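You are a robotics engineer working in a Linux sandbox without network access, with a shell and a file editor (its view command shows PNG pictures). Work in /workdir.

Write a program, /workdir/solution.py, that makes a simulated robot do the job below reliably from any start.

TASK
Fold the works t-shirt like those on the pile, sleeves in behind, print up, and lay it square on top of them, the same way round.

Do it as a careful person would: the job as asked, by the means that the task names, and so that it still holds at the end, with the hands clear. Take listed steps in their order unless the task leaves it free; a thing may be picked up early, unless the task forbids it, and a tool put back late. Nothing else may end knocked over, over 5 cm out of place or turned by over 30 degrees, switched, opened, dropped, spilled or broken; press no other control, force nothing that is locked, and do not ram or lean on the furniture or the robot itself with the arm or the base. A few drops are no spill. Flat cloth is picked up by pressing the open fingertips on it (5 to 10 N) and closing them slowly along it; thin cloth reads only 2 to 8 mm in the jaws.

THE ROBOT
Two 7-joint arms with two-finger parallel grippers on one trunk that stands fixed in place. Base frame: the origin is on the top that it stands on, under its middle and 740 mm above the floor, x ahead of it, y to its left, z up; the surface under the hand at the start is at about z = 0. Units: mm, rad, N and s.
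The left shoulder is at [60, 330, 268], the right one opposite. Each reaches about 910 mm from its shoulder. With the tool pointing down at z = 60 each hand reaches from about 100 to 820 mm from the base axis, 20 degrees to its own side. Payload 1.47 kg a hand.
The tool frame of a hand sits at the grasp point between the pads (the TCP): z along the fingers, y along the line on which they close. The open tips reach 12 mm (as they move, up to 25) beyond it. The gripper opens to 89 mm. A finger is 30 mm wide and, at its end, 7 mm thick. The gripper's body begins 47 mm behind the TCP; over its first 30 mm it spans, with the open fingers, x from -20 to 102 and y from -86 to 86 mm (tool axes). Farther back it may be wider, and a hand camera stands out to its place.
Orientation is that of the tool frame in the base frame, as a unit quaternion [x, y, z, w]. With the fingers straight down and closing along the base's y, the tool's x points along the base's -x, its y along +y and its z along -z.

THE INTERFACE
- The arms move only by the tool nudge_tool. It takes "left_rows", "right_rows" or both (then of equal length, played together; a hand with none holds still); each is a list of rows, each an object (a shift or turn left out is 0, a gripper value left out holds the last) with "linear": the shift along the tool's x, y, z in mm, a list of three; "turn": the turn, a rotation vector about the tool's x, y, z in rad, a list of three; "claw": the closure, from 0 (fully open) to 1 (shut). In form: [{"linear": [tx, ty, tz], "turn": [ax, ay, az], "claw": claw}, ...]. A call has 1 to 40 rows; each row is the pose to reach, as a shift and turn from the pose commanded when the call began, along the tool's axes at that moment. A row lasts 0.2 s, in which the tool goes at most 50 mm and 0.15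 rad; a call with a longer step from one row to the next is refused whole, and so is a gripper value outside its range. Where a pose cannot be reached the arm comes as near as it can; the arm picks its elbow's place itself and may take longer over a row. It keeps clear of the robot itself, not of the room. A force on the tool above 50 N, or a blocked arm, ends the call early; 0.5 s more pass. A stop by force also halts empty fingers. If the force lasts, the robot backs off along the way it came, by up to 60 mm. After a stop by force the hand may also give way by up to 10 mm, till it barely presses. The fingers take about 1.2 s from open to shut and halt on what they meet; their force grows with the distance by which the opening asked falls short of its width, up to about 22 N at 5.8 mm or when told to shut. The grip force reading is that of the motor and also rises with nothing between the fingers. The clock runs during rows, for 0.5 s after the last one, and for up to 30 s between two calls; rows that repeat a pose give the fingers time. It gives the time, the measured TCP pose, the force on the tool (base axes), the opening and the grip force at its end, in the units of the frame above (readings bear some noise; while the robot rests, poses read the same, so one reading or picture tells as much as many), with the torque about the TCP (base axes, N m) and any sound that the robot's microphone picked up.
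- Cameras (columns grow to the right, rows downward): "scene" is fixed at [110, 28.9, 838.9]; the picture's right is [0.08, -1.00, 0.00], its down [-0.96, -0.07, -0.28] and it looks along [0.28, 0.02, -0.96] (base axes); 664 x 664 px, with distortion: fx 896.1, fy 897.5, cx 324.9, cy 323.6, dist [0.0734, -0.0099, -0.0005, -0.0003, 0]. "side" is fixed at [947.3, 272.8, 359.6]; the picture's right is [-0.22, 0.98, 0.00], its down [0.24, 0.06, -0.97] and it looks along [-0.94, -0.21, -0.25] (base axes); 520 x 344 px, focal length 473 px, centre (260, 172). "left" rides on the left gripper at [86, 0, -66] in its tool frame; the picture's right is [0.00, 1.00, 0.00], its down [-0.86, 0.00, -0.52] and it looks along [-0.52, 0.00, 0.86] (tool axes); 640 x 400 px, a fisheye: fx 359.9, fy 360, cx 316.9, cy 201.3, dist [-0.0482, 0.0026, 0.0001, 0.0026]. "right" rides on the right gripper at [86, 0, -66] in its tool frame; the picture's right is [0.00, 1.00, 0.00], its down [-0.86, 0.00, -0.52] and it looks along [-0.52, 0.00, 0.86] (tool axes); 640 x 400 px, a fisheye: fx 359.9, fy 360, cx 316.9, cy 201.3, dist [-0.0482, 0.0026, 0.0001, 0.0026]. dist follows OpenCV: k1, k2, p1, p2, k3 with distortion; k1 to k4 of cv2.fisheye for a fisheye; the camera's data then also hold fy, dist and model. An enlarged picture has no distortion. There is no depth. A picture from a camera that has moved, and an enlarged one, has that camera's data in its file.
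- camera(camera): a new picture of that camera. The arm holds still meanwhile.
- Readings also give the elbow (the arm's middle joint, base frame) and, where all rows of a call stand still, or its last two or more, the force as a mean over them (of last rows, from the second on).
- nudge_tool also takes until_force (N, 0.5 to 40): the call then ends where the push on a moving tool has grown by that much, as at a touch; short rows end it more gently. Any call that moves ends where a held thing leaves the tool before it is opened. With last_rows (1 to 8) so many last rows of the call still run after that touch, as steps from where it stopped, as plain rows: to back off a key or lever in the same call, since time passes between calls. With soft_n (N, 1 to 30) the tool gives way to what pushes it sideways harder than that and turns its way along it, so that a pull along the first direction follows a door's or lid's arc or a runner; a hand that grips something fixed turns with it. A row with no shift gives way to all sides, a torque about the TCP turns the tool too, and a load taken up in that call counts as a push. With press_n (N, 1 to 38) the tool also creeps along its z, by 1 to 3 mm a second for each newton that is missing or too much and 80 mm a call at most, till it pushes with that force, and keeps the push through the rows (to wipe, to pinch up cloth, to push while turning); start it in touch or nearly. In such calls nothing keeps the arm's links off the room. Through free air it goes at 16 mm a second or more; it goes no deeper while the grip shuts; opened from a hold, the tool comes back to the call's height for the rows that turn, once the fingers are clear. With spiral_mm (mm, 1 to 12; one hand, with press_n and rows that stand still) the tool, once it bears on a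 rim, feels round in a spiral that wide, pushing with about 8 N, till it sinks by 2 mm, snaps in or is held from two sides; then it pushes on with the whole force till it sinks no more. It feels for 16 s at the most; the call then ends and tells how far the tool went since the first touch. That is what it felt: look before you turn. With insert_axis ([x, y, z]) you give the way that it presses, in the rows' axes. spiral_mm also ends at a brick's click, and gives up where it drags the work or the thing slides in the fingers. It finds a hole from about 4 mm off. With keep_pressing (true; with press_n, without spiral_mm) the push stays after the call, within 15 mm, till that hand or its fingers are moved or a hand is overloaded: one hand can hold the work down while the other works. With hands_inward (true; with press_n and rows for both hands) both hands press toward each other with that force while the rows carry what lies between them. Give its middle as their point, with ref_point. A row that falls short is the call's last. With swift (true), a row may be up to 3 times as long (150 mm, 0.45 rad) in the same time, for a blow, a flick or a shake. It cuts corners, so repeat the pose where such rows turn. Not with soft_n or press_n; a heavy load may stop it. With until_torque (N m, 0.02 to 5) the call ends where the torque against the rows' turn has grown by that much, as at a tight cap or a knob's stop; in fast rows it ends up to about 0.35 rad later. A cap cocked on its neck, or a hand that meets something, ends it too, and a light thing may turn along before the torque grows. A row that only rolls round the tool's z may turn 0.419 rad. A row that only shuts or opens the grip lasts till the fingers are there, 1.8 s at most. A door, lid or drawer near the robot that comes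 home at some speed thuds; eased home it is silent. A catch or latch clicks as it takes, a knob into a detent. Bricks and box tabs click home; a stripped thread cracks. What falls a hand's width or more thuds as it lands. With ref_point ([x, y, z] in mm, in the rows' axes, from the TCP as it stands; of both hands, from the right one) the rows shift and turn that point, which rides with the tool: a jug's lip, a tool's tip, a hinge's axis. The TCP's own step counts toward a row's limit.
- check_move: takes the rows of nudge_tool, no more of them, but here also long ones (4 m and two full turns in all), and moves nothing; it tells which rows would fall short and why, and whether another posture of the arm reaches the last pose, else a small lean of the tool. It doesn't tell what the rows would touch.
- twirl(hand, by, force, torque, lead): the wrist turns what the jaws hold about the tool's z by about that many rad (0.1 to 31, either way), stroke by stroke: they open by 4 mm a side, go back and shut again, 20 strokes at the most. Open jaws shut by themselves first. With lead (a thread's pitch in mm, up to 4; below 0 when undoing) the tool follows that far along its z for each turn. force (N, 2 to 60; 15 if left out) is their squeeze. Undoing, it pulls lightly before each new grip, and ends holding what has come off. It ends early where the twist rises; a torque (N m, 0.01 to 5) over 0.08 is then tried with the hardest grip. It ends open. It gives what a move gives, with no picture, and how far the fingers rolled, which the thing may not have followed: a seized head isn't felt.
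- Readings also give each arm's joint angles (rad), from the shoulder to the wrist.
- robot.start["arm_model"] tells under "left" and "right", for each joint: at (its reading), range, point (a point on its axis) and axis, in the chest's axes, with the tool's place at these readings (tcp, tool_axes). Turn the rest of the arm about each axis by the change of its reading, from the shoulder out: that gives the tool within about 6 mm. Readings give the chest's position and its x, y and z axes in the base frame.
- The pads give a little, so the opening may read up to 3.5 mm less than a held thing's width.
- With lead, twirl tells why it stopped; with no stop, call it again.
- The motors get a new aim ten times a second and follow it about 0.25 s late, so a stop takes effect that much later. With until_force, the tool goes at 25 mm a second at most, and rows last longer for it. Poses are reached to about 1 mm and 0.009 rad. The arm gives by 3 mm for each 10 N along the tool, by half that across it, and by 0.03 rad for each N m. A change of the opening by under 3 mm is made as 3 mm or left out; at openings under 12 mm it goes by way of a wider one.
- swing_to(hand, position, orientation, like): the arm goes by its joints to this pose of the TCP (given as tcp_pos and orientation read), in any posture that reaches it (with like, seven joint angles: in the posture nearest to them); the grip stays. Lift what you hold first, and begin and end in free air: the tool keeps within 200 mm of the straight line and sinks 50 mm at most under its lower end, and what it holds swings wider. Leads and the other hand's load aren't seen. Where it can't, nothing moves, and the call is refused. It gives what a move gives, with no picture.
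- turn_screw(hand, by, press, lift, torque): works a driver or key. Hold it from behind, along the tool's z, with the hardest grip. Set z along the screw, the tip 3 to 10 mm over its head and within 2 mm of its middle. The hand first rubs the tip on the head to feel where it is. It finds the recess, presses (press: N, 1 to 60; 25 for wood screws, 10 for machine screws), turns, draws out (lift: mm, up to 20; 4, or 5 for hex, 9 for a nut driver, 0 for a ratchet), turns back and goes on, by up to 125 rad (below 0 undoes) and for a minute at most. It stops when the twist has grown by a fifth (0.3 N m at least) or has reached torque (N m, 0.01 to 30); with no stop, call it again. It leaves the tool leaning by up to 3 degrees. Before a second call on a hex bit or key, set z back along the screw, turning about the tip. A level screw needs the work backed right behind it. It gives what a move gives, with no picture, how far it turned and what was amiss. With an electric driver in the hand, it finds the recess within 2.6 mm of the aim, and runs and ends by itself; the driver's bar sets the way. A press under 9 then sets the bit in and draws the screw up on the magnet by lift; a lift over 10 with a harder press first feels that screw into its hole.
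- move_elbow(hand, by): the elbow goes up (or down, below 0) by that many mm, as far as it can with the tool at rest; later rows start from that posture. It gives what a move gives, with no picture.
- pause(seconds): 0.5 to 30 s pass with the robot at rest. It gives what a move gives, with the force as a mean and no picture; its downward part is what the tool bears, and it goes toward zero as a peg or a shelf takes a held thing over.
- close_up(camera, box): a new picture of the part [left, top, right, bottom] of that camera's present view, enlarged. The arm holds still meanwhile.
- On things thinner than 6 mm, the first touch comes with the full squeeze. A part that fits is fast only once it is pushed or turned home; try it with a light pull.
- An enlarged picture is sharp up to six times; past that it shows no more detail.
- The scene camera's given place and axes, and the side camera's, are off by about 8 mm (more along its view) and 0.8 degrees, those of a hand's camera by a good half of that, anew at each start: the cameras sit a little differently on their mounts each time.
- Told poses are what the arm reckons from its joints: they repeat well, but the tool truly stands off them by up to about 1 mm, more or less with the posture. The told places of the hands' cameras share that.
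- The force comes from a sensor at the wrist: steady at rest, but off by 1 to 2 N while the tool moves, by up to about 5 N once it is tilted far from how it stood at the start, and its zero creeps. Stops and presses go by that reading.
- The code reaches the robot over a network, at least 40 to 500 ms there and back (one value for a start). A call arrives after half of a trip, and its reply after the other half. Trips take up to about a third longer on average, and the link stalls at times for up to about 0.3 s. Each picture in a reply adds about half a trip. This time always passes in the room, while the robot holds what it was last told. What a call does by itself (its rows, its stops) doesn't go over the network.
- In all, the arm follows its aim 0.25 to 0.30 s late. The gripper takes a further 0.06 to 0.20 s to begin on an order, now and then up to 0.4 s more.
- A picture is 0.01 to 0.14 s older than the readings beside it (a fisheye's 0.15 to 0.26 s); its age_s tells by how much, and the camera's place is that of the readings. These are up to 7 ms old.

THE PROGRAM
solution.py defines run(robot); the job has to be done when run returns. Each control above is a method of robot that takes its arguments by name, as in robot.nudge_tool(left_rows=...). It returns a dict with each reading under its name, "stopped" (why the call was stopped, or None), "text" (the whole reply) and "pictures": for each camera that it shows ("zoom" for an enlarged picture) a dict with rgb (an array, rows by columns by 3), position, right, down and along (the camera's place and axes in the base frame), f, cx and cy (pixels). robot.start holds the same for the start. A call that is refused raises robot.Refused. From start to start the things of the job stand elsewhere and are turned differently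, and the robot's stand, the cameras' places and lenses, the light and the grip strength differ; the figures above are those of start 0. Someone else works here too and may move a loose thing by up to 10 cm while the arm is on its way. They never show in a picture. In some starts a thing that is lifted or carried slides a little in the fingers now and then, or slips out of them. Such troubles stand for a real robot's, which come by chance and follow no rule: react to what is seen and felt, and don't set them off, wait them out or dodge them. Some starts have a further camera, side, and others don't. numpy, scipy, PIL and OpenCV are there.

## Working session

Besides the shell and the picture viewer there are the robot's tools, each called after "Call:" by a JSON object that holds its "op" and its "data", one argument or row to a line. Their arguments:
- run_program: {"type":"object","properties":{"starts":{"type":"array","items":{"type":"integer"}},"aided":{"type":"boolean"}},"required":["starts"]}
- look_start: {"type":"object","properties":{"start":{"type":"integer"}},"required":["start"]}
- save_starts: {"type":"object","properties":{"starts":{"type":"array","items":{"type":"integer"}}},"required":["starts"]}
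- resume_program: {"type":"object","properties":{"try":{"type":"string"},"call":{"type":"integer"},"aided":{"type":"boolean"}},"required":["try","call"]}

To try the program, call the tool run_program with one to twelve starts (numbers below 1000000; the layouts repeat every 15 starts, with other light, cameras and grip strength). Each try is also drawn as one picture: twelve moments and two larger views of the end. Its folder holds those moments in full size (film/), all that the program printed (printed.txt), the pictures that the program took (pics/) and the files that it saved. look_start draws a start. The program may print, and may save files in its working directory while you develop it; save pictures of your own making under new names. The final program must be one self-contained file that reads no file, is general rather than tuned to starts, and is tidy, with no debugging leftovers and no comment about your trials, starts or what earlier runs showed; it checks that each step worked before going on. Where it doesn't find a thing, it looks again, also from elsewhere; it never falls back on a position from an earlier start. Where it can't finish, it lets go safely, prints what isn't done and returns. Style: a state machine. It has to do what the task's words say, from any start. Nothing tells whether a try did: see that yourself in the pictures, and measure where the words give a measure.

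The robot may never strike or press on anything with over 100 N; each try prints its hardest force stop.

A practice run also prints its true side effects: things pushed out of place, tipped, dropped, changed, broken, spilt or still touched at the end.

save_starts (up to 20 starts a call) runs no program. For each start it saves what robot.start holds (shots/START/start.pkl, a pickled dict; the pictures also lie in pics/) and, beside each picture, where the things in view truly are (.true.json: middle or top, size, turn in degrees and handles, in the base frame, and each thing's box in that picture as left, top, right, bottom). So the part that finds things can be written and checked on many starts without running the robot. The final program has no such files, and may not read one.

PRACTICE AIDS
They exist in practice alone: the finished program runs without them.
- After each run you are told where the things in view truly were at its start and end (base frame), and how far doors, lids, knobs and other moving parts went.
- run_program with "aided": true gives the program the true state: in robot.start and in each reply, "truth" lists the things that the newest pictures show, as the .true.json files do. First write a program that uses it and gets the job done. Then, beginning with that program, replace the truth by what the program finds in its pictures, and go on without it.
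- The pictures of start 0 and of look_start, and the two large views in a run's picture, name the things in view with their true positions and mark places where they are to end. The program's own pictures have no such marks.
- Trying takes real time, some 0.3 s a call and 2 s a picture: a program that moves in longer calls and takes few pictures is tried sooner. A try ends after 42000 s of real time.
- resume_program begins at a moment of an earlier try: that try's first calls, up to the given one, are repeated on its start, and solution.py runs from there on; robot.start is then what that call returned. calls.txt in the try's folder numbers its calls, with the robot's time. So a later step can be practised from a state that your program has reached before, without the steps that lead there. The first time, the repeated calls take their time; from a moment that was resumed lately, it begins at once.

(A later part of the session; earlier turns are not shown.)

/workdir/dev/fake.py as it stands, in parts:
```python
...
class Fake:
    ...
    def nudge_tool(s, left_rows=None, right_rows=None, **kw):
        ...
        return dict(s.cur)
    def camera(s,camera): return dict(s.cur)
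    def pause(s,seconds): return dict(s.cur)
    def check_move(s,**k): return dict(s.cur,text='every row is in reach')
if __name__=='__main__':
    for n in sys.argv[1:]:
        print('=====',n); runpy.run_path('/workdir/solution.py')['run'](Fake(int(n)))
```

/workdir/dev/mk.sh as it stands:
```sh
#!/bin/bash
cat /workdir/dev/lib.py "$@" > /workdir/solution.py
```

View /workdir/pics/v.png

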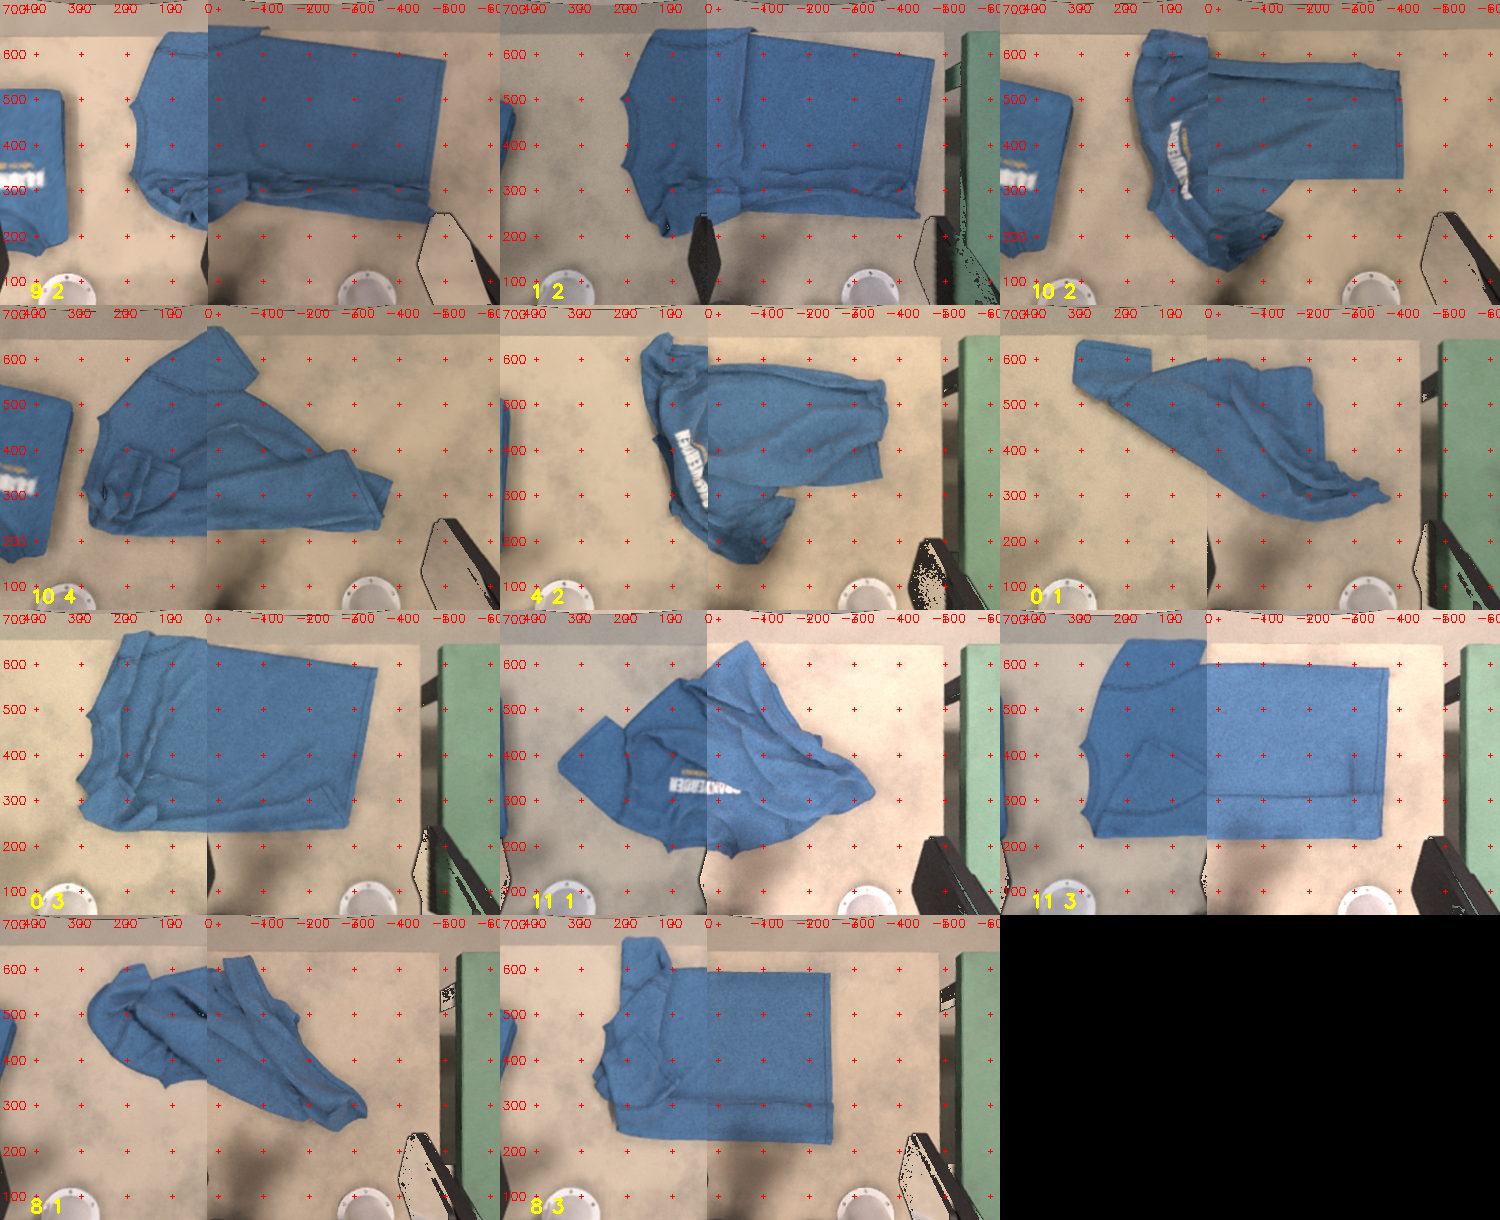

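```bash
cd /workdir/dev
cat > lib.py <<'EOF'
import time
import numpy as np
import cv2
from scipy.spatial.transform import Rotation as Rot

HANDS = ("left", "right")
DOWN = np.diag([-1.0, 1.0, -1.0])
SHOULDER = {"left": np.array([60.0, 330, 268]), "right": np.array([60.0, -330, 268])}
YAW_MIDDLE = {"left": 152.0, "right": -175.0}
LOG = open("log.txt", "w")


def say(*a):
    print(*a, file=LOG, flush=True)


def unit(v):
    v = np.asarray(v, float)
    return v / np.linalg.norm(v)


def ang(v):
    return np.degrees(np.arctan2(v[1], v[0]))


def way(deg):
    return np.array([np.cos(np.radians(deg)), np.sin(np.radians(deg))])


def perp(v):
    return np.array([-v[1], v[0]])


def pose(xy, z, yaw, lean=(0, 0)):
    return np.array([xy[0], xy[1], z, yaw, lean[0], lean[1]], float)


def axes(q):
    tilt = Rot.from_rotvec(np.radians([q[5], -q[4], 0]))
    return (tilt * Rot.from_euler("z", q[3], degrees=True)).as_matrix() @ DOWN


def project(pic, pts):
    d = np.asarray(pts, float) - np.asarray(pic["position"], float)
    x, y, z = d @ np.asarray(pic["right"]), d @ np.asarray(pic["down"]), d @ np.asarray(pic["along"])
    model, k = pic.get("model"), pic.get("dist")
    if model == "fisheye":
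        r = np.hypot(x, y) + 1e-9
        t = np.arctan2(r, z)
        t2 = t * t
        s = t * (1 + t2 * (k[0] + t2 * (k[1] + t2 * (k[2] + t2 * k[3])))) / r
        a, b, ok = x * s, y * s, t < 1.25
    else:
        ok = z > 1
        zz = np.where(ok, z, 1)
        a, b = x / zz, y / zz
        if model == "radial":
            r2 = a * a + b * b
            ok &= r2 < 1
            g = 1 + r2 * (k[0] + r2 * (k[1] + r2 * k[4]))
            a, b = (a * g + 2 * k[2] * a * b + k[3] * (r2 + 2 * a * a),
                    b * g + k[2] * (r2 + 2 * b * b) + 2 * k[3] * a * b)
    u = pic["cx"] + pic["f"] * a
    v = pic["cy"] + pic.get("fy", pic["f"]) * b
    return np.where(ok, u, -1e4), np.where(ok, v, -1e4)


def ortho(pic, z=0.0, xr=(-100, 800), yr=(-800, 1000), res=1.5):
    xs = np.arange(xr[1], xr[0], -res)
    ys = np.arange(yr[1], yr[0], -res)
    X, Y = np.meshgrid(xs, ys, indexing="ij")
    u, v = project(pic, np.stack([X, Y, np.full_like(X, z)], -1))
    return cv2.remap(pic["rgb"], u.astype(np.float32), v.astype(np.float32), cv2.INTER_LINEAR)


def wrist(h, q):
    """Wrist centre from the shoulder."""
    z = axes(q)[:, 2]
    w = q[:3] - 247 * z - SHOULDER[h]
    return w - 76 * unit(w - (w @ z) * z)


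def elbow_x(h, q):
    w = wrist(h, q)
    d, r = np.linalg.norm(w), np.linalg.norm(w[:2])
    up = np.arctan2(w[2], r) + np.arccos(np.clip((298 ** 2 + d * d - 351 ** 2) / (2 * 298 * d), -1, 1))
    return 60 + 298 * np.cos(up) * w[0] / r


def tip_drop(q):
    R = axes(q)
    return 24 * -R[2, 2] + 15 * abs(R[2, 0])


def pinch_pose(h, xy, yaw, z=0.0):
    t = way(yaw)
    r = np.asarray(xy) - SHOULDER[h][:2]
    t = t * np.sign(t @ r)
    leans = [-20] if np.linalg.norm(r) < 200 else range(0, 50, 5)
    for deg in leans:
        q = pose(xy, z + 28, yaw, deg * t)
        if np.linalg.norm(wrist(h, q)) < 630:
            break
    q[2] = z + tip_drop(q)
    return q


def above(q, dz):
    return q + [0, 0, dz, 0, 0, 0]


class Stopped(Exception):
    pass


class Bot:
    def __init__(self, robot):
        self.r = robot
        self.last = dict(robot.start)
        self.t0 = time.time()
        self.n = 0

    def note(self, rep):
        self.last.update(rep)
        self.n += 1
        return rep

    def pos(self, h):
        return np.array(self.last[h + "_tcp_pos"], float)

    def rot(self, h):
        return Rot.from_quat(self.last[h + "_orientation"]).as_matrix()

    def at(self, h):
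        p, R = self.pos(h), self.rot(h)
        z = R[:, 2]
        side = np.linalg.norm(z[:2])
        lean = z[:2] / max(side, 1e-9) * np.degrees(np.arctan2(side, -z[2]))
        flat = axes(pose(p, 0, 0, lean)).T @ R
        yaw = -np.degrees(np.arctan2(flat[1, 0], flat[0, 0]))
        middle = YAW_MIDDLE[h] + ang(p - SHOULDER[h])
        if hasattr(self, "yaw_" + h):
            middle = getattr(self, "yaw_" + h)
        return pose(p, p[2], middle + (yaw - middle + 180) % 360 - 180, lean)

    def force(self, h):
        return np.array(self.last[h + "_wrist_force"], float)

    def width(self, h):
        return self.last[h + "_grip_width"]

    def play(self, paths, claws=None, **kw):
        n = len(next(iter(paths.values())))
        for i in range(0, n, 40):
            args = {}
            for h, path in paths.items():
                p0, R0 = self.pos(h), self.rot(h)
                rows = [{"linear": (R0.T @ (q[:3] - p0)).tolist(), "turn": Rot.from_matrix(R0.T @ axes(q)).as_rotvec().tolist()} for q in path[i:i + 40]]
                if claws is not None:
                    for row in rows:
                        row["claw"] = 1 - claws / 89
                args[h + "_rows"] = rows
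                setattr(self, "yaw_" + h, path[i:i + 40][-1][3])
            rep = self.note(self.r.nudge_tool(**args, **kw))
            short = [k[:5] + " " + v[:150] for k, v in rep.items() if "out of reach" in k]
            self.log("move", short or "", (rep["stopped"] or "")[:110])
            if short or (rep["stopped"] and "until_force" not in kw):
                raise Stopped(str(short) + str(rep["stopped"])[:110])
        return rep

    def go(self, speed=230.0, opening=None, kw=None, **goals):
        goals = {h: (g if isinstance(g, list) else [g]) for h, g in goals.items()}
        cur = {h: self.at(h) for h in goals}
        paths = {h: [] for h in goals}
        for k in range(max(len(g) for g in goals.values())):
            aim = {h: g[min(k, len(g) - 1)] for h, g in goals.items()}
            n = 1
            for h in goals:
                d = aim[h] - cur[h]
                fine = [Rot.from_matrix(axes(cur[h] + s * d)) for s in np.linspace(0, 1, 9)]
                turn = 8 * max((a.inv() * c).magnitude() for a, c in zip(fine, fine[1:]))
                n = max(n, int(np.ceil(np.linalg.norm(d[:3]) / (0.2 * speed))), int(np.ceil(turn / 0.145)))
            for h in goals:
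                paths[h] += [cur[h] + (aim[h] - cur[h]) * (i + 1) / n for i in range(n)]
            cur = aim
        for h, path in paths.items():
            e = min(elbow_x(h, q) for q in path)
            w = max(np.linalg.norm(wrist(h, q)) for q in path)
            if e < -85 or w > 640:
                say("   risk", h, round(e), round(w))
        return self.play(paths, opening, **(kw or {}))

    def look(self, cam):
        if cam == "side" and "side" not in self.r.start["pictures"] and False:
            return None
        return self.note(self.r.camera(camera=cam))["pictures"][cam]

    def log(self, tag="", *more):
        L = self.last
        say(f"#{self.n} {tag} t={L['time_s']:.1f}/{time.time()-self.t0:.0f}", *[f"| {self.at(h).round().astype(int).tolist()} F{self.force(h).round(1).tolist()} w{self.width(h)} e{np.round(L[h+'_elbow']).astype(int).tolist()}" for h in HANDS], *more)


def truth(b, cam="scene"):
    b.look(cam)
    for t in b.last.get("truth", []):
        if "own_corners" in t:
            say("   truth", {k: t[k] for k in ("own_corners", "neck", "top_z", "corners")})
            return t


def pinch(b, opening=45, press=7, via=None, **goals):
    b.go(opening=opening, **{h: (via or {}).get(h, []) + [above(q, 100), above(q, 35)] for h, q in goals.items()})
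    b.go(speed=100, **{h: above(q, 7) for h, q in goals.items()})
    rows = [{"claw": 1 - opening / 89}] * 3 + [{"claw": 1.0}]
    b.note(b.r.nudge_tool(**{h + "_rows": rows for h in goals}, press_n=press))
    b.log("shut")


def release(b, hands=HANDS, opening=34, back=70):
    paths = {}
    for h in hands:
        q = b.at(h)
        d = np.r_[unit(-axes(q)[:, 2] + [0, 0, 0.3]), 0, 0, 0]
        paths[h] = [q] + [q + back * s * d for s in (0.12, 0.45, 1)]
    b.play(paths, opening)


def overview(b, yl=200, yr=-200):
    b.go(opening=89, left=[above(b.at("left"), 50), pose((385, yl), 460, 5, (-10, 0))], right=[above(b.at("right"), 50), pose((385, yr), 460, -5, (-10, 0))])
    b.look("left")
    return truth(b, "right")
EOF
cat > steps.py <<'EOF'

def pts(t):
    return [np.array(c[:2], float) for c in t["own_corners"]] + [np.array(t["neck"][:2], float)]


def s2(b, t, par=0.45, du=125, span=500, yn=200):
    hn, hp, sp, sn, neck = pts(t)
    rot = ang(hp - hn) - 95
    Rz = Rot.from_euler("z", rot, degrees=True).as_matrix()[:2, :2]
    pc = sp + Rz @ (np.array([140, -66]) * par + [-8, -24])
    ph = hp + Rz @ np.array([-22, -22])
    ql, qr = pinch_pose("left", pc, 180 + rot - 25), pinch_pose("right", ph, rot)
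    pinch(b, left=ql, right=qr, via={"left": [pose((380, pc[1]), 200, 100)], "right": [pose((450, ph[1] - 200), 200, rot)]})
    b.look("left"); b.look("right")
    yl = yn - 160; yr = yl - span
    xl, xr = 175, 230
    L = [above(ql, 90), pose((450, yl + 40), 430, 100, (10, 0)), pose((660, yl), 540 + du - 40, 90, (60, 0))]
    R = [above(qr, 80) + [0, -20, 0, 0, 0, 0], pose((560, yr + 130), 370, -70, (10, 0)), pose((660, yr + 10), 540, -90, (55, 0))]
    b.go(left=L, right=R)
    d = du + xr - xl
    L = [pose((670, yl), 320 + du, 90, (25, 0)), pose((430, yl), 190 + d, 90, (0, 0)), pose((xl + 20, yl), 55 + du + 20, 96, (-15, 0))]
    R = [pose((670, yr), 320, -90, (25, 0)), pose((430, yr), 230, -90, (-10, 0)), pose((xr + 25, yr), 142, -84, (-25, 0))]
    L[1] = pose((430 - 20, yl), 230 + du + 30, 90, (0, 0))
    L[2] = pose((xl + 45, yl), 142 + du + 20, 96, (-20, 0))
    b.go(speed=200, left=L, right=R)
    truth(b)
    L = [pose((xl + 20, yl), 190, 96, (-20, 0)), pose((xl + 95, yl + 5), 135, 96, (-25, 0)), pose((xl + 150, yl + 10), 42, 96, (-30, 0))]
    R = [pose((xr + 10, yr), 112, -84, (-25, 0)), pose((xr + 45, yr + 3), 85, -84, (-30, 0)), pose((xr + 68, yr + 6), 42, -84, (-30, 0))]
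    b.go(speed=160, left=L, right=R)
    b.look("scene")
    release(b)
    return overview(b)


def s3(b, t, half=138):
    hb, ha, sa, sb, neck = pts(t)
    ax = way(ang(hb - neck) - 20.6)
    lat = perp(ax)
    at = lambda u, v: neck + u * lat + (v - 15) * ax
    us = min(292, (612 - at(0, 185)[0]) / lat[0])
    uh = 226
    ps, ph = at(us, 185), hb - 22 * lat - 22 * ax
    ql, qr = pinch_pose("left", ps, 90 + ang(lat)), pinch_pose("right", ph, -90 + ang(lat))
    say("   s3", ang(lat), us)
    pinch(b, left=ql, right=qr)
    b.look("left"); b.look("right")
    paths = {}
    for h, q, r in (("left", ql, us - half), ("right", qr, uh - half)):
        f = q[:2] - r * lat
        paths[h] = [pose(f + (r - 6) * np.cos(a) * lat, max(42, 20 + 0.8 * r * np.sin(a)), q[3], 30 * a / np.pi * lat) for a in np.radians([25, 60, 100, 140, 180])]
    b.go(speed=160, **paths)
    b.look("scene")
    release(b)
    return overview(b)


def s4(b, t, F=200, v=50, u=122):
    hb, ha, sa, sb, neck = pts(t)
    ax = unit((hb + ha) / 2 - neck)
    lat = perp(ax)
    at = lambda u, v: neck + u * lat + (v - 15) * ax
    ql, qr = pinch_pose("left", at(u, v), 180 + ang(lat), 2), pinch_pose("right", at(-u, v), ang(lat), 2)
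    pinch(b, left=ql, right=qr, via={"left": [pose((480, 250), 250, 130)], "right": [pose((300, -100), 250, 0)]})
    b.look("left"); b.look("right")
    top = 372 - v
    fold = at(0, 15) + ax * (F - neck[1]) / ax[1]
    def pair(s, z, lean=0):
        c = fold + s * ax
        return pose(c + (u + 2) * lat, z, ql[3], -lean * ax), pose(c - (u + 2) * lat, z, qr[3], -lean * ax)
    s0 = (at(0, v) - fold) @ ax
    P = [pair(s0, 130), pair(15, top + 25)]
    b.go(speed=200, left=[p[0] for p in P], right=[p[1] for p in P])
    t = truth(b); b.look("side")
    hem = (pts(t)[0] + pts(t)[1]) / 2
    end = (hem - fold) @ ax + 85 - v
    say("   s4 end", end, top)
    P = [pair(end * 0.5, top * 0.8, 5), pair(end * 0.85, top * 0.4, 10), pair(end, 52, 15)]
    b.go(speed=180, left=[p[0] for p in P], right=[p[1] for p in P])
    b.look("scene")
    release(b)
    return overview(b)
EOF
cat > e5.py <<'EOF'

VARIANT = {(325, -90): "hang1", (327, 36): "hang2", (342, -59): "drag", (333, 86): "corner", (329, 128): "hang1",
           (309, -99): "press", (326, 44): "hang2", (348, 75): "press", (308, -146): "hang1", (319, 43): "drag"}


def packet(t):
    hb, ha, sa, sb, neck = pts(t)
    c = np.array([p[:2] for p in t["corners"]], float)
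    ax = unit(c.mean(0) - neck)
    return neck + 171 * ax, ax


def run(robot):
    b = Bot(robot)
    t = [t for t in robot.start["truth"] if "own_corners" in t][0]
    kind = VARIANT[(int(t["centre"][0]), int(t["centre"][1]))]
    print(kind)
    try:
        t = s2(b, t)
        t = s3(b, t)
        t = s4(b, t)
        c, ax = packet(t)
        lat = perp(ax)
        b.go(left=pose((420, 520), 380, 30, (-10, 0)))
        b.look("left")
        pile = max([p for p in b.last["truth"] if "size" in p], key=lambda p: p["centre"][2], default=None)
        pc, pa = (np.array(pile["centre"][:2]), way(pile["yaw"] - 90)) if pile else (np.array([400.0, 665]), way(-8))
        say("pile", pile, "packet", c, ang(ax))
        park = pose((420, -350), 250, -30)
        if kind in ("hang1", "drag"):
            q = pinch_pose("left", c + 160 * ax, 90 + ang(ax), 4)
            b.go(right=park)
            pinch(b, left=q, opening=55)
            b.look("left")
            if kind == "hang1":
                b.go(speed=150, left=pose(c + 60 * ax, 250, q[3]))
                b.look("side"); b.look("scene")
                b.go(speed=150, left=[pose(c, 440, q[3]), pose((400, 250), 460, 130, (10, 0))])
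                b.look("side"); b.look("scene"); b.look("right")
                y = 90 + ang(pa)
                b.go(speed=150, left=[pose(pc - 170 * pa, 460, y, (-15, 0)), pose(pc - 150 * pa, 400, y, (-15, 0)), pose(pc + 20 * pa, 250, y, (-15, 0)), pose(pc + 160 * pa, 80, y, (-10, 0))])
            else:
                goal = np.array([max(c[0], 300), pc[1] + 150])
                b.go(speed=150, left=[pose(c + 200 * ax, 130, q[3]), pose((goal + q[:2]) / 2, 150, q[3])])
                b.look("side"); b.look("scene")
                b.go(speed=150, left=[pose(goal, 150, q[3]), pose(goal + [130, 0], 140, q[3] - 45), pose(pc + 160 * pa, 80, 90 + ang(pa))])
            b.look("side")
            release(b, ["left"])
        elif kind == "corner":
            d = unit(186 * ax + 143 * lat)
            q = pinch_pose("left", c + 205 * d, 90 + ang(d), 4)
            b.go(right=park)
            pinch(b, left=q, opening=55)
            b.go(speed=150, left=[pose(c + 100 * d, 250, q[3], (-10, 0)), pose((380, 200), 500, q[3] - 30)])
            b.look("side"); b.look("scene"); b.look("right")
            d = unit(186 * pa + 143 * perp(pa)); y = 90 + ang(d)
            b.go(speed=150, left=[pose(pc - 190 * d, 490, y, (-20, 0)), pose(pc, 300, y, (-15, 0)), pose(pc + 205 * d, 80, y)])
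            release(b, ["left"])
        else:
            goal = pc - 330 * perp(pa)
            goal[1] = min(goal[1], 200)
            if kind == "hang2":
                ql, qr = pinch_pose("left", c + 160 * ax + 118 * lat, 270 + ang(ax), 4), pinch_pose("right", c + 160 * ax - 118 * lat, -270 + ang(ax), 4)
                ql = pinch_pose("left", c + 160 * ax + 118 * lat, ang(ax) - 90, 4)
                qr = pinch_pose("right", c + 160 * ax - 118 * lat, ang(ax) - 270, 4)
                pinch(b, left=ql, right=qr, opening=55, via={"left": [pose((300, 220), 200, 0)], "right": [pose((480, -100), 250, -150)]})
                def pair(p, a, z, ln=0):
                    return pose(p + 118 * perp(way(a)), z, ql[3] + (a - ang(ax)) * 0.25, (ln, 0)), pose(p - 118 * perp(way(a)), z, qr[3] + a - ang(ax), (ln, 0))
                P = [pair(c + 80 * ax, ang(ax), 250), pair(c + [40, 0], ang(ax), 400)]
                b.go(speed=150, left=[p[0] for p in P], right=[p[1] for p in P])
                b.look("side"); b.look("scene")
                P = [pair(c + 40 * ax, ang(ax), 290), pair(c + 160 * ax, ang(ax), 50)]
                b.go(speed=150, left=[p[0] for p in P], right=[p[1] for p in P])
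                release(b)
                overview(b)
                return
            def pair(p, a, z):
                d = way(a + 32) * 165
                return pose(p + d, z, 150 + (a - ang(ax)) * 1.0), pose(p - d, z, -30 + a - ang(ax))
            ql, qr = pair(c, ang(ax), 40)
            b.go(opening=70, left=[above(ql, 120), ql], right=[above(qr, 120), qr])
            b.note(robot.nudge_tool(left_rows=[{}] * 3, right_rows=[{}] * 3, press_n=5)); b.log("pressed")
            P = [pair(c + s * (goal - c), ang(ax) + s * (ang(pa) - ang(ax)), 0) for s in np.linspace(0.2, 1, 5)]
            b.go(speed=120, left=[above(p[0], b.pos("left")[2]) for p in P], right=[above(p[1], b.pos("right")[2]) for p in P])
            b.go(left=above(b.at("left"), 80), right=above(b.at("right"), 80))
            c, ax = packet(overview(b))
            q = pinch_pose("left", c + 118 * perp(ax), 180 + ang(ax), 4)
            pinch(b, left=q, opening=55)
            end = pc + 118 * perp(pa)
            b.go(speed=150, left=pose(q[:2] + [0, 20], 170, q[3]))
            b.look("side"); b.look("scene")
            b.go(speed=150, left=[pose(end - [0, 90], 170, 180 + ang(pa)), pose(end, 80, 180 + ang(pa))])
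            b.look("side")
            release(b, ["left"])
        b.go(opening=89, left=pose(pc + [-20, 0], 400, 20, (-10, 0)))
        truth(b, "left")
    except Stopped as e:
        print("stopped", b.n, e)
        b.look("scene"); b.look("side")
EOF
./mk.sh steps.py e5.py; python3 - <<'EOF'
import re
s=open('fake.py').read()
s=s.replace("    def camera(s,camera): return dict(s.cur)","""    def camera(s,camera):
        if camera=='right' and s.cur['right_tcp_pos'][2]>440 and STAGES:
            s.cur['truth']=[dict(STAGES.pop(0),top_z=9)]+[t for t in s.cur['truth'] if 'size' in t]
        return dict(s.cur)""")
s=s.replace("        print('=====',n);","""        STAGES=[dict(own_corners=[[620,-440],[330,-470],[380,60],[650,100]],neck=[303,185],corners=[]),dict(own_corners=[[400,-465],[340,-470],[380,60],[250,100]],neck=[303,185],corners=[]),dict(own_corners=[[350,-80],[300,-85],[380,60],[250,100]],neck=[340,-160],corners=[[160,185],[440,215],[200,-170],[480,-140]]),dict(own_corners=[[350,-80],[300,-85],[380,60],[250,100]],neck=[180,100],corners=[[170,240],[170,-40],[530,240],[530,-40]])]
        print('=====',n);""")
s=s.replace("['run'](Fake(int(n)))","['run'](Fake(int(n))); print(*[l[:150] for l in open('log.txt') if 'risk' in l or 's3' in l], open('log.txt').readlines()[-2][:30])")
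open('fake.py','w').write(s)
EOF
python3 fake.py 9 1 10 4 0 12 11 8 3 2 2>&1 | cut -c1-170
```

```text
===== 9
hang1
   s3 6.294123509960824 292
    risk right -91 547
    risk left 42 915
    risk right -195 515
    risk left 58 941
 #57 move t=92.5/0 | [380, 665,
===== 1
hang2
   s3 6.294123509960824 292
    risk right -91 547
    risk left 42 915
    risk right -195 515
    risk left 58 941
    risk left -87 504
 #50 move t=88.7/0 | [385, 200,
===== 10
drag
   s3 6.294123509960824 292
    risk right -91 547
    risk left 42 915
    risk right -195 515
    risk left 58 941
    risk left -94 259
 #53 move t=88.0/0 | [380, 665,
===== 4
corner
   s3 6.294123509960824 292
    risk right -91 547
    risk left 42 915
    risk right -195 515
    risk left 58 941
    risk left -143 502
 #52 move t=93.0/0 | [315, 588,
===== 0
hang1
   risk right 136 641
    risk right 200 644
    s3 6.294123509960824 292
    risk right -91 547
    risk left 42 915
    risk right -195 515
    risk left 58 941
 #57 move t=93.5/0 | [380, 665,
===== 12
press
   s3 6.294123509960824 292
    risk right -91 547
    risk left 42 915
    risk right -195 515
    risk left 58 941
    risk left -112 493
 #58 move t=102.0/0 | [380, 665
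===== 11
hang2
   s3 6.294123509960824 292
    risk right -91 547
    risk left 42 915
    risk right -195 515
    risk left 58 941
    risk left -87 504
 #50 move t=88.7/0 | [385, 200,
===== 8
press
   risk left -145 396
    risk left -139 606
    s3 6.294123509960824 292
    risk right -91 547
    risk left 42 915
    risk right -195 515
    risk left 58 941
    risk left -112 493
 #58 move t=102.4/0 | [341, 620
===== 3
hang1
   s3 6.294123509960824 292
    risk right -91 547
    risk left 42 915
    risk right -195 515
    risk left 58 941
    risk left -105 480
 #57 move t=91.3/0 | [346, 401,
===== 2
drag
   s3 6.294123509960824 292
    risk right -91 547
    risk left 42 915
    risk right -195 515
    risk left 58 941
    risk left -93 247
 #53 move t=87.8/0 | [291, 610,
```

```bash
cd /workdir; ls; ls dev runs; cat dev/lib.py
```

```text
dev
pics
runs
shots
solution.py
start0
dev:
e1.py
e2.py
e3.py
e4.py
e5.py
fake.py
lib.py
log.txt
mk.sh
steps.py
vw.py

runs:
002_start1
003_start0
004_start0
005_start1
005_start13
005_start5
006_start0
006_start1
006_start10
006_start11
006_start12
006_start4
006_start8
006_start9
import time
import numpy as np
import cv2
from scipy.spatial.transform import Rotation as Rot

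HANDS = ("left", "right")
DOWN = np.diag([-1.0, 1.0, -1.0])
SHOULDER = {"left": np.array([60.0, 330, 268]), "right": np.array([60.0, -330, 268])}
YAW_MIDDLE = {"left": 152.0, "right": -175.0}
LOG = open("log.txt", "w")


def say(*a):
    print(*a, file=LOG, flush=True)


def unit(v):
    v = np.asarray(v, float)
    return v / np.linalg.norm(v)


def ang(v):
    return np.degrees(np.arctan2(v[1], v[0]))


def way(deg):
    return np.array([np.cos(np.radians(deg)), np.sin(np.radians(deg))])


def perp(v):
    return np.array([-v[1], v[0]])


def pose(xy, z, yaw, lean=(0, 0)):
    return np.array([xy[0], xy[1], z, yaw, lean[0], lean[1]], float)


def axes(q):
    tilt = Rot.from_rotvec(np.radians([q[5], -q[4], 0]))
    return (tilt * Rot.from_euler("z", q[3], degrees=True)).as_matrix() @ DOWN


def project(pic, pts):
    d = np.asarray(pts, float) - np.asarray(pic["position"], float)
    x, y, z = d @ np.asarray(pic["right"]), d @ np.asarray(pic["down"]), d @ np.asarray(pic["along"])
    model, k = pic.get("model"), pic.get("dist")
    if model == "fisheye":
        r = np.hypot(x, y) + 1e-9
        t = np.arctan2(r, z)
        t2 = t * t
        s = t * (1 + t2 * (k[0] + t2 * (k[1] + t2 * (k[2] + t2 * k[3])))) / r
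        a, b, ok = x * s, y * s, t < 1.25
    else:
        ok = z > 1
        zz = np.where(ok, z, 1)
        a, b = x / zz, y / zz
        if model == "radial":
            r2 = a * a + b * b
            ok &= r2 < 1
            g = 1 + r2 * (k[0] + r2 * (k[1] + r2 * k[4]))
            a, b = (a * g + 2 * k[2] * a * b + k[3] * (r2 + 2 * a * a),
                    b * g + k[2] * (r2 + 2 * b * b) + 2 * k[3] * a * b)
    u = pic["cx"] + pic["f"] * a
    v = pic["cy"] + pic.get("fy", pic["f"]) * b
    return np.where(ok, u, -1e4), np.where(ok, v, -1e4)


def ortho(pic, z=0.0, xr=(-100, 800), yr=(-800, 1000), res=1.5):
    xs = np.arange(xr[1], xr[0], -res)
    ys = np.arange(yr[1], yr[0], -res)
    X, Y = np.meshgrid(xs, ys, indexing="ij")
    u, v = project(pic, np.stack([X, Y, np.full_like(X, z)], -1))
    return cv2.remap(pic["rgb"], u.astype(np.float32), v.astype(np.float32), cv2.INTER_LINEAR)


def wrist(h, q):
    """Wrist centre from the shoulder."""
    z = axes(q)[:, 2]
    w = q[:3] - 247 * z - SHOULDER[h]
    return w - 76 * unit(w - (w @ z) * z)


def elbow_x(h, q):
    w = wrist(h, q)
    d, r = np.linalg.norm(w), np.linalg.norm(w[:2])
    up = np.arctan2(w[2], r) + np.arccos(np.clip((298 ** 2 + d * d - 351 ** 2) / (2 * 298 * d), -1, 1))
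    return 60 + 298 * np.cos(up) * w[0] / r


def tip_drop(q):
    R = axes(q)
    return 24 * -R[2, 2] + 15 * abs(R[2, 0])


def pinch_pose(h, xy, yaw, z=0.0):
    t = way(yaw)
    r = np.asarray(xy) - SHOULDER[h][:2]
    t = t * np.sign(t @ r)
    leans = [-20] if np.linalg.norm(r) < 200 else range(0, 50, 5)
    for deg in leans:
        q = pose(xy, z + 28, yaw, deg * t)
        if np.linalg.norm(wrist(h, q)) < 630:
            break
    q[2] = z + tip_drop(q)
    return q


def above(q, dz):
    return q + [0, 0, dz, 0, 0, 0]


class Stopped(Exception):
    pass


class Bot:
    def __init__(self, robot):
        self.r = robot
        self.last = dict(robot.start)
        self.t0 = time.time()
        self.n = 0

    def note(self, rep):
        self.last.update(rep)
        self.n += 1
        return rep

    def pos(self, h):
        return np.array(self.last[h + "_tcp_pos"], float)

    def rot(self, h):
        return Rot.from_quat(self.last[h + "_orientation"]).as_matrix()

    def at(self, h):
        p, R = self.pos(h), self.rot(h)
        z = R[:, 2]
        side = np.linalg.norm(z[:2])
        lean = z[:2] / max(side, 1e-9) * np.degrees(np.arctan2(side, -z[2]))
        flat = axes(pose(p, 0, 0, lean)).T @ R
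        yaw = -np.degrees(np.arctan2(flat[1, 0], flat[0, 0]))
        middle = YAW_MIDDLE[h] + ang(p - SHOULDER[h])
        if hasattr(self, "yaw_" + h):
            middle = getattr(self, "yaw_" + h)
        return pose(p, p[2], middle + (yaw - middle + 180) % 360 - 180, lean)

    def force(self, h):
        return np.array(self.last[h + "_wrist_force"], float)

    def width(self, h):
        return self.last[h + "_grip_width"]

    def play(self, paths, claws=None, **kw):
        n = len(next(iter(paths.values())))
        for i in range(0, n, 40):
            args = {}
            for h, path in paths.items():
                p0, R0 = self.pos(h), self.rot(h)
                rows = [{"linear": (R0.T @ (q[:3] - p0)).tolist(), "turn": Rot.from_matrix(R0.T @ axes(q)).as_rotvec().tolist()} for q in path[i:i + 40]]
                if claws is not None:
                    for row in rows:
                        row["claw"] = 1 - claws / 89
                args[h + "_rows"] = rows
                setattr(self, "yaw_" + h, path[i:i + 40][-1][3])
            rep = self.note(self.r.nudge_tool(**args, **kw))
            short = [k[:5] + " " + v[:150] for k, v in rep.items() if "out of reach" in k]
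            self.log("move", short or "", (rep["stopped"] or "")[:110])
            if short or (rep["stopped"] and "until_force" not in kw):
                raise Stopped(str(short) + str(rep["stopped"])[:110])
        return rep

    def go(self, speed=230.0, opening=None, kw=None, **goals):
        goals = {h: (g if isinstance(g, list) else [g]) for h, g in goals.items()}
        cur = {h: self.at(h) for h in goals}
        paths = {h: [] for h in goals}
        for k in range(max(len(g) for g in goals.values())):
            aim = {h: g[min(k, len(g) - 1)] for h, g in goals.items()}
            n = 1
            for h in goals:
                d = aim[h] - cur[h]
                fine = [Rot.from_matrix(axes(cur[h] + s * d)) for s in np.linspace(0, 1, 9)]
                turn = 8 * max((a.inv() * c).magnitude() for a, c in zip(fine, fine[1:]))
                n = max(n, int(np.ceil(np.linalg.norm(d[:3]) / (0.2 * speed))), int(np.ceil(turn / 0.145)))
            for h in goals:
                paths[h] += [cur[h] + (aim[h] - cur[h]) * (i + 1) / n for i in range(n)]
            cur = aim
        for h, path in paths.items():
            e = min(elbow_x(h, q) for q in path)
            w = max(np.linalg.norm(wrist(h, q)) for q in path)
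            if e < -85 or w > 640:
                say("   risk", h, round(e), round(w))
        return self.play(paths, opening, **(kw or {}))

    def look(self, cam):
        if cam == "side" and "side" not in self.r.start["pictures"] and False:
            return None
        return self.note(self.r.camera(camera=cam))["pictures"][cam]

    def log(self, tag="", *more):
        L = self.last
        say(f"#{self.n} {tag} t={L['time_s']:.1f}/{time.time()-self.t0:.0f}", *[f"| {self.at(h).round().astype(int).tolist()} F{self.force(h).round(1).tolist()} w{self.width(h)} e{np.round(L[h+'_elbow']).astype(int).tolist()}" for h in HANDS], *more)


def truth(b, cam="scene"):
    b.look(cam)
    for t in b.last.get("truth", []):
        if "own_corners" in t:
            say("   truth", {k: t[k] for k in ("own_corners", "neck", "top_z", "corners")})
            return t


def pinch(b, opening=45, press=7, via=None, **goals):
    b.go(opening=opening, **{h: (via or {}).get(h, []) + [above(q, 100), above(q, 35)] for h, q in goals.items()})
    b.go(speed=100, **{h: above(q, 7) for h, q in goals.items()})
    rows = [{"claw": 1 - opening / 89}] * 3 + [{"claw": 1.0}]
    b.note(b.r.nudge_tool(**{h + "_rows": rows for h in goals}, press_n=press))
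    b.log("shut")


def release(b, hands=HANDS, opening=34, back=70):
    paths = {}
    for h in hands:
        q = b.at(h)
        d = np.r_[unit(-axes(q)[:, 2] + [0, 0, 0.3]), 0, 0, 0]
        paths[h] = [q] + [q + back * s * d for s in (0.12, 0.45, 1)]
    b.play(paths, opening)


def overview(b, yl=200, yr=-200):
    b.go(opening=89, left=[above(b.at("left"), 50), pose((385, yl), 460, 5, (-10, 0))], right=[above(b.at("right"), 50), pose((385, yr), 460, -5, (-10, 0))])
    b.look("left")
    return truth(b, "right")
```

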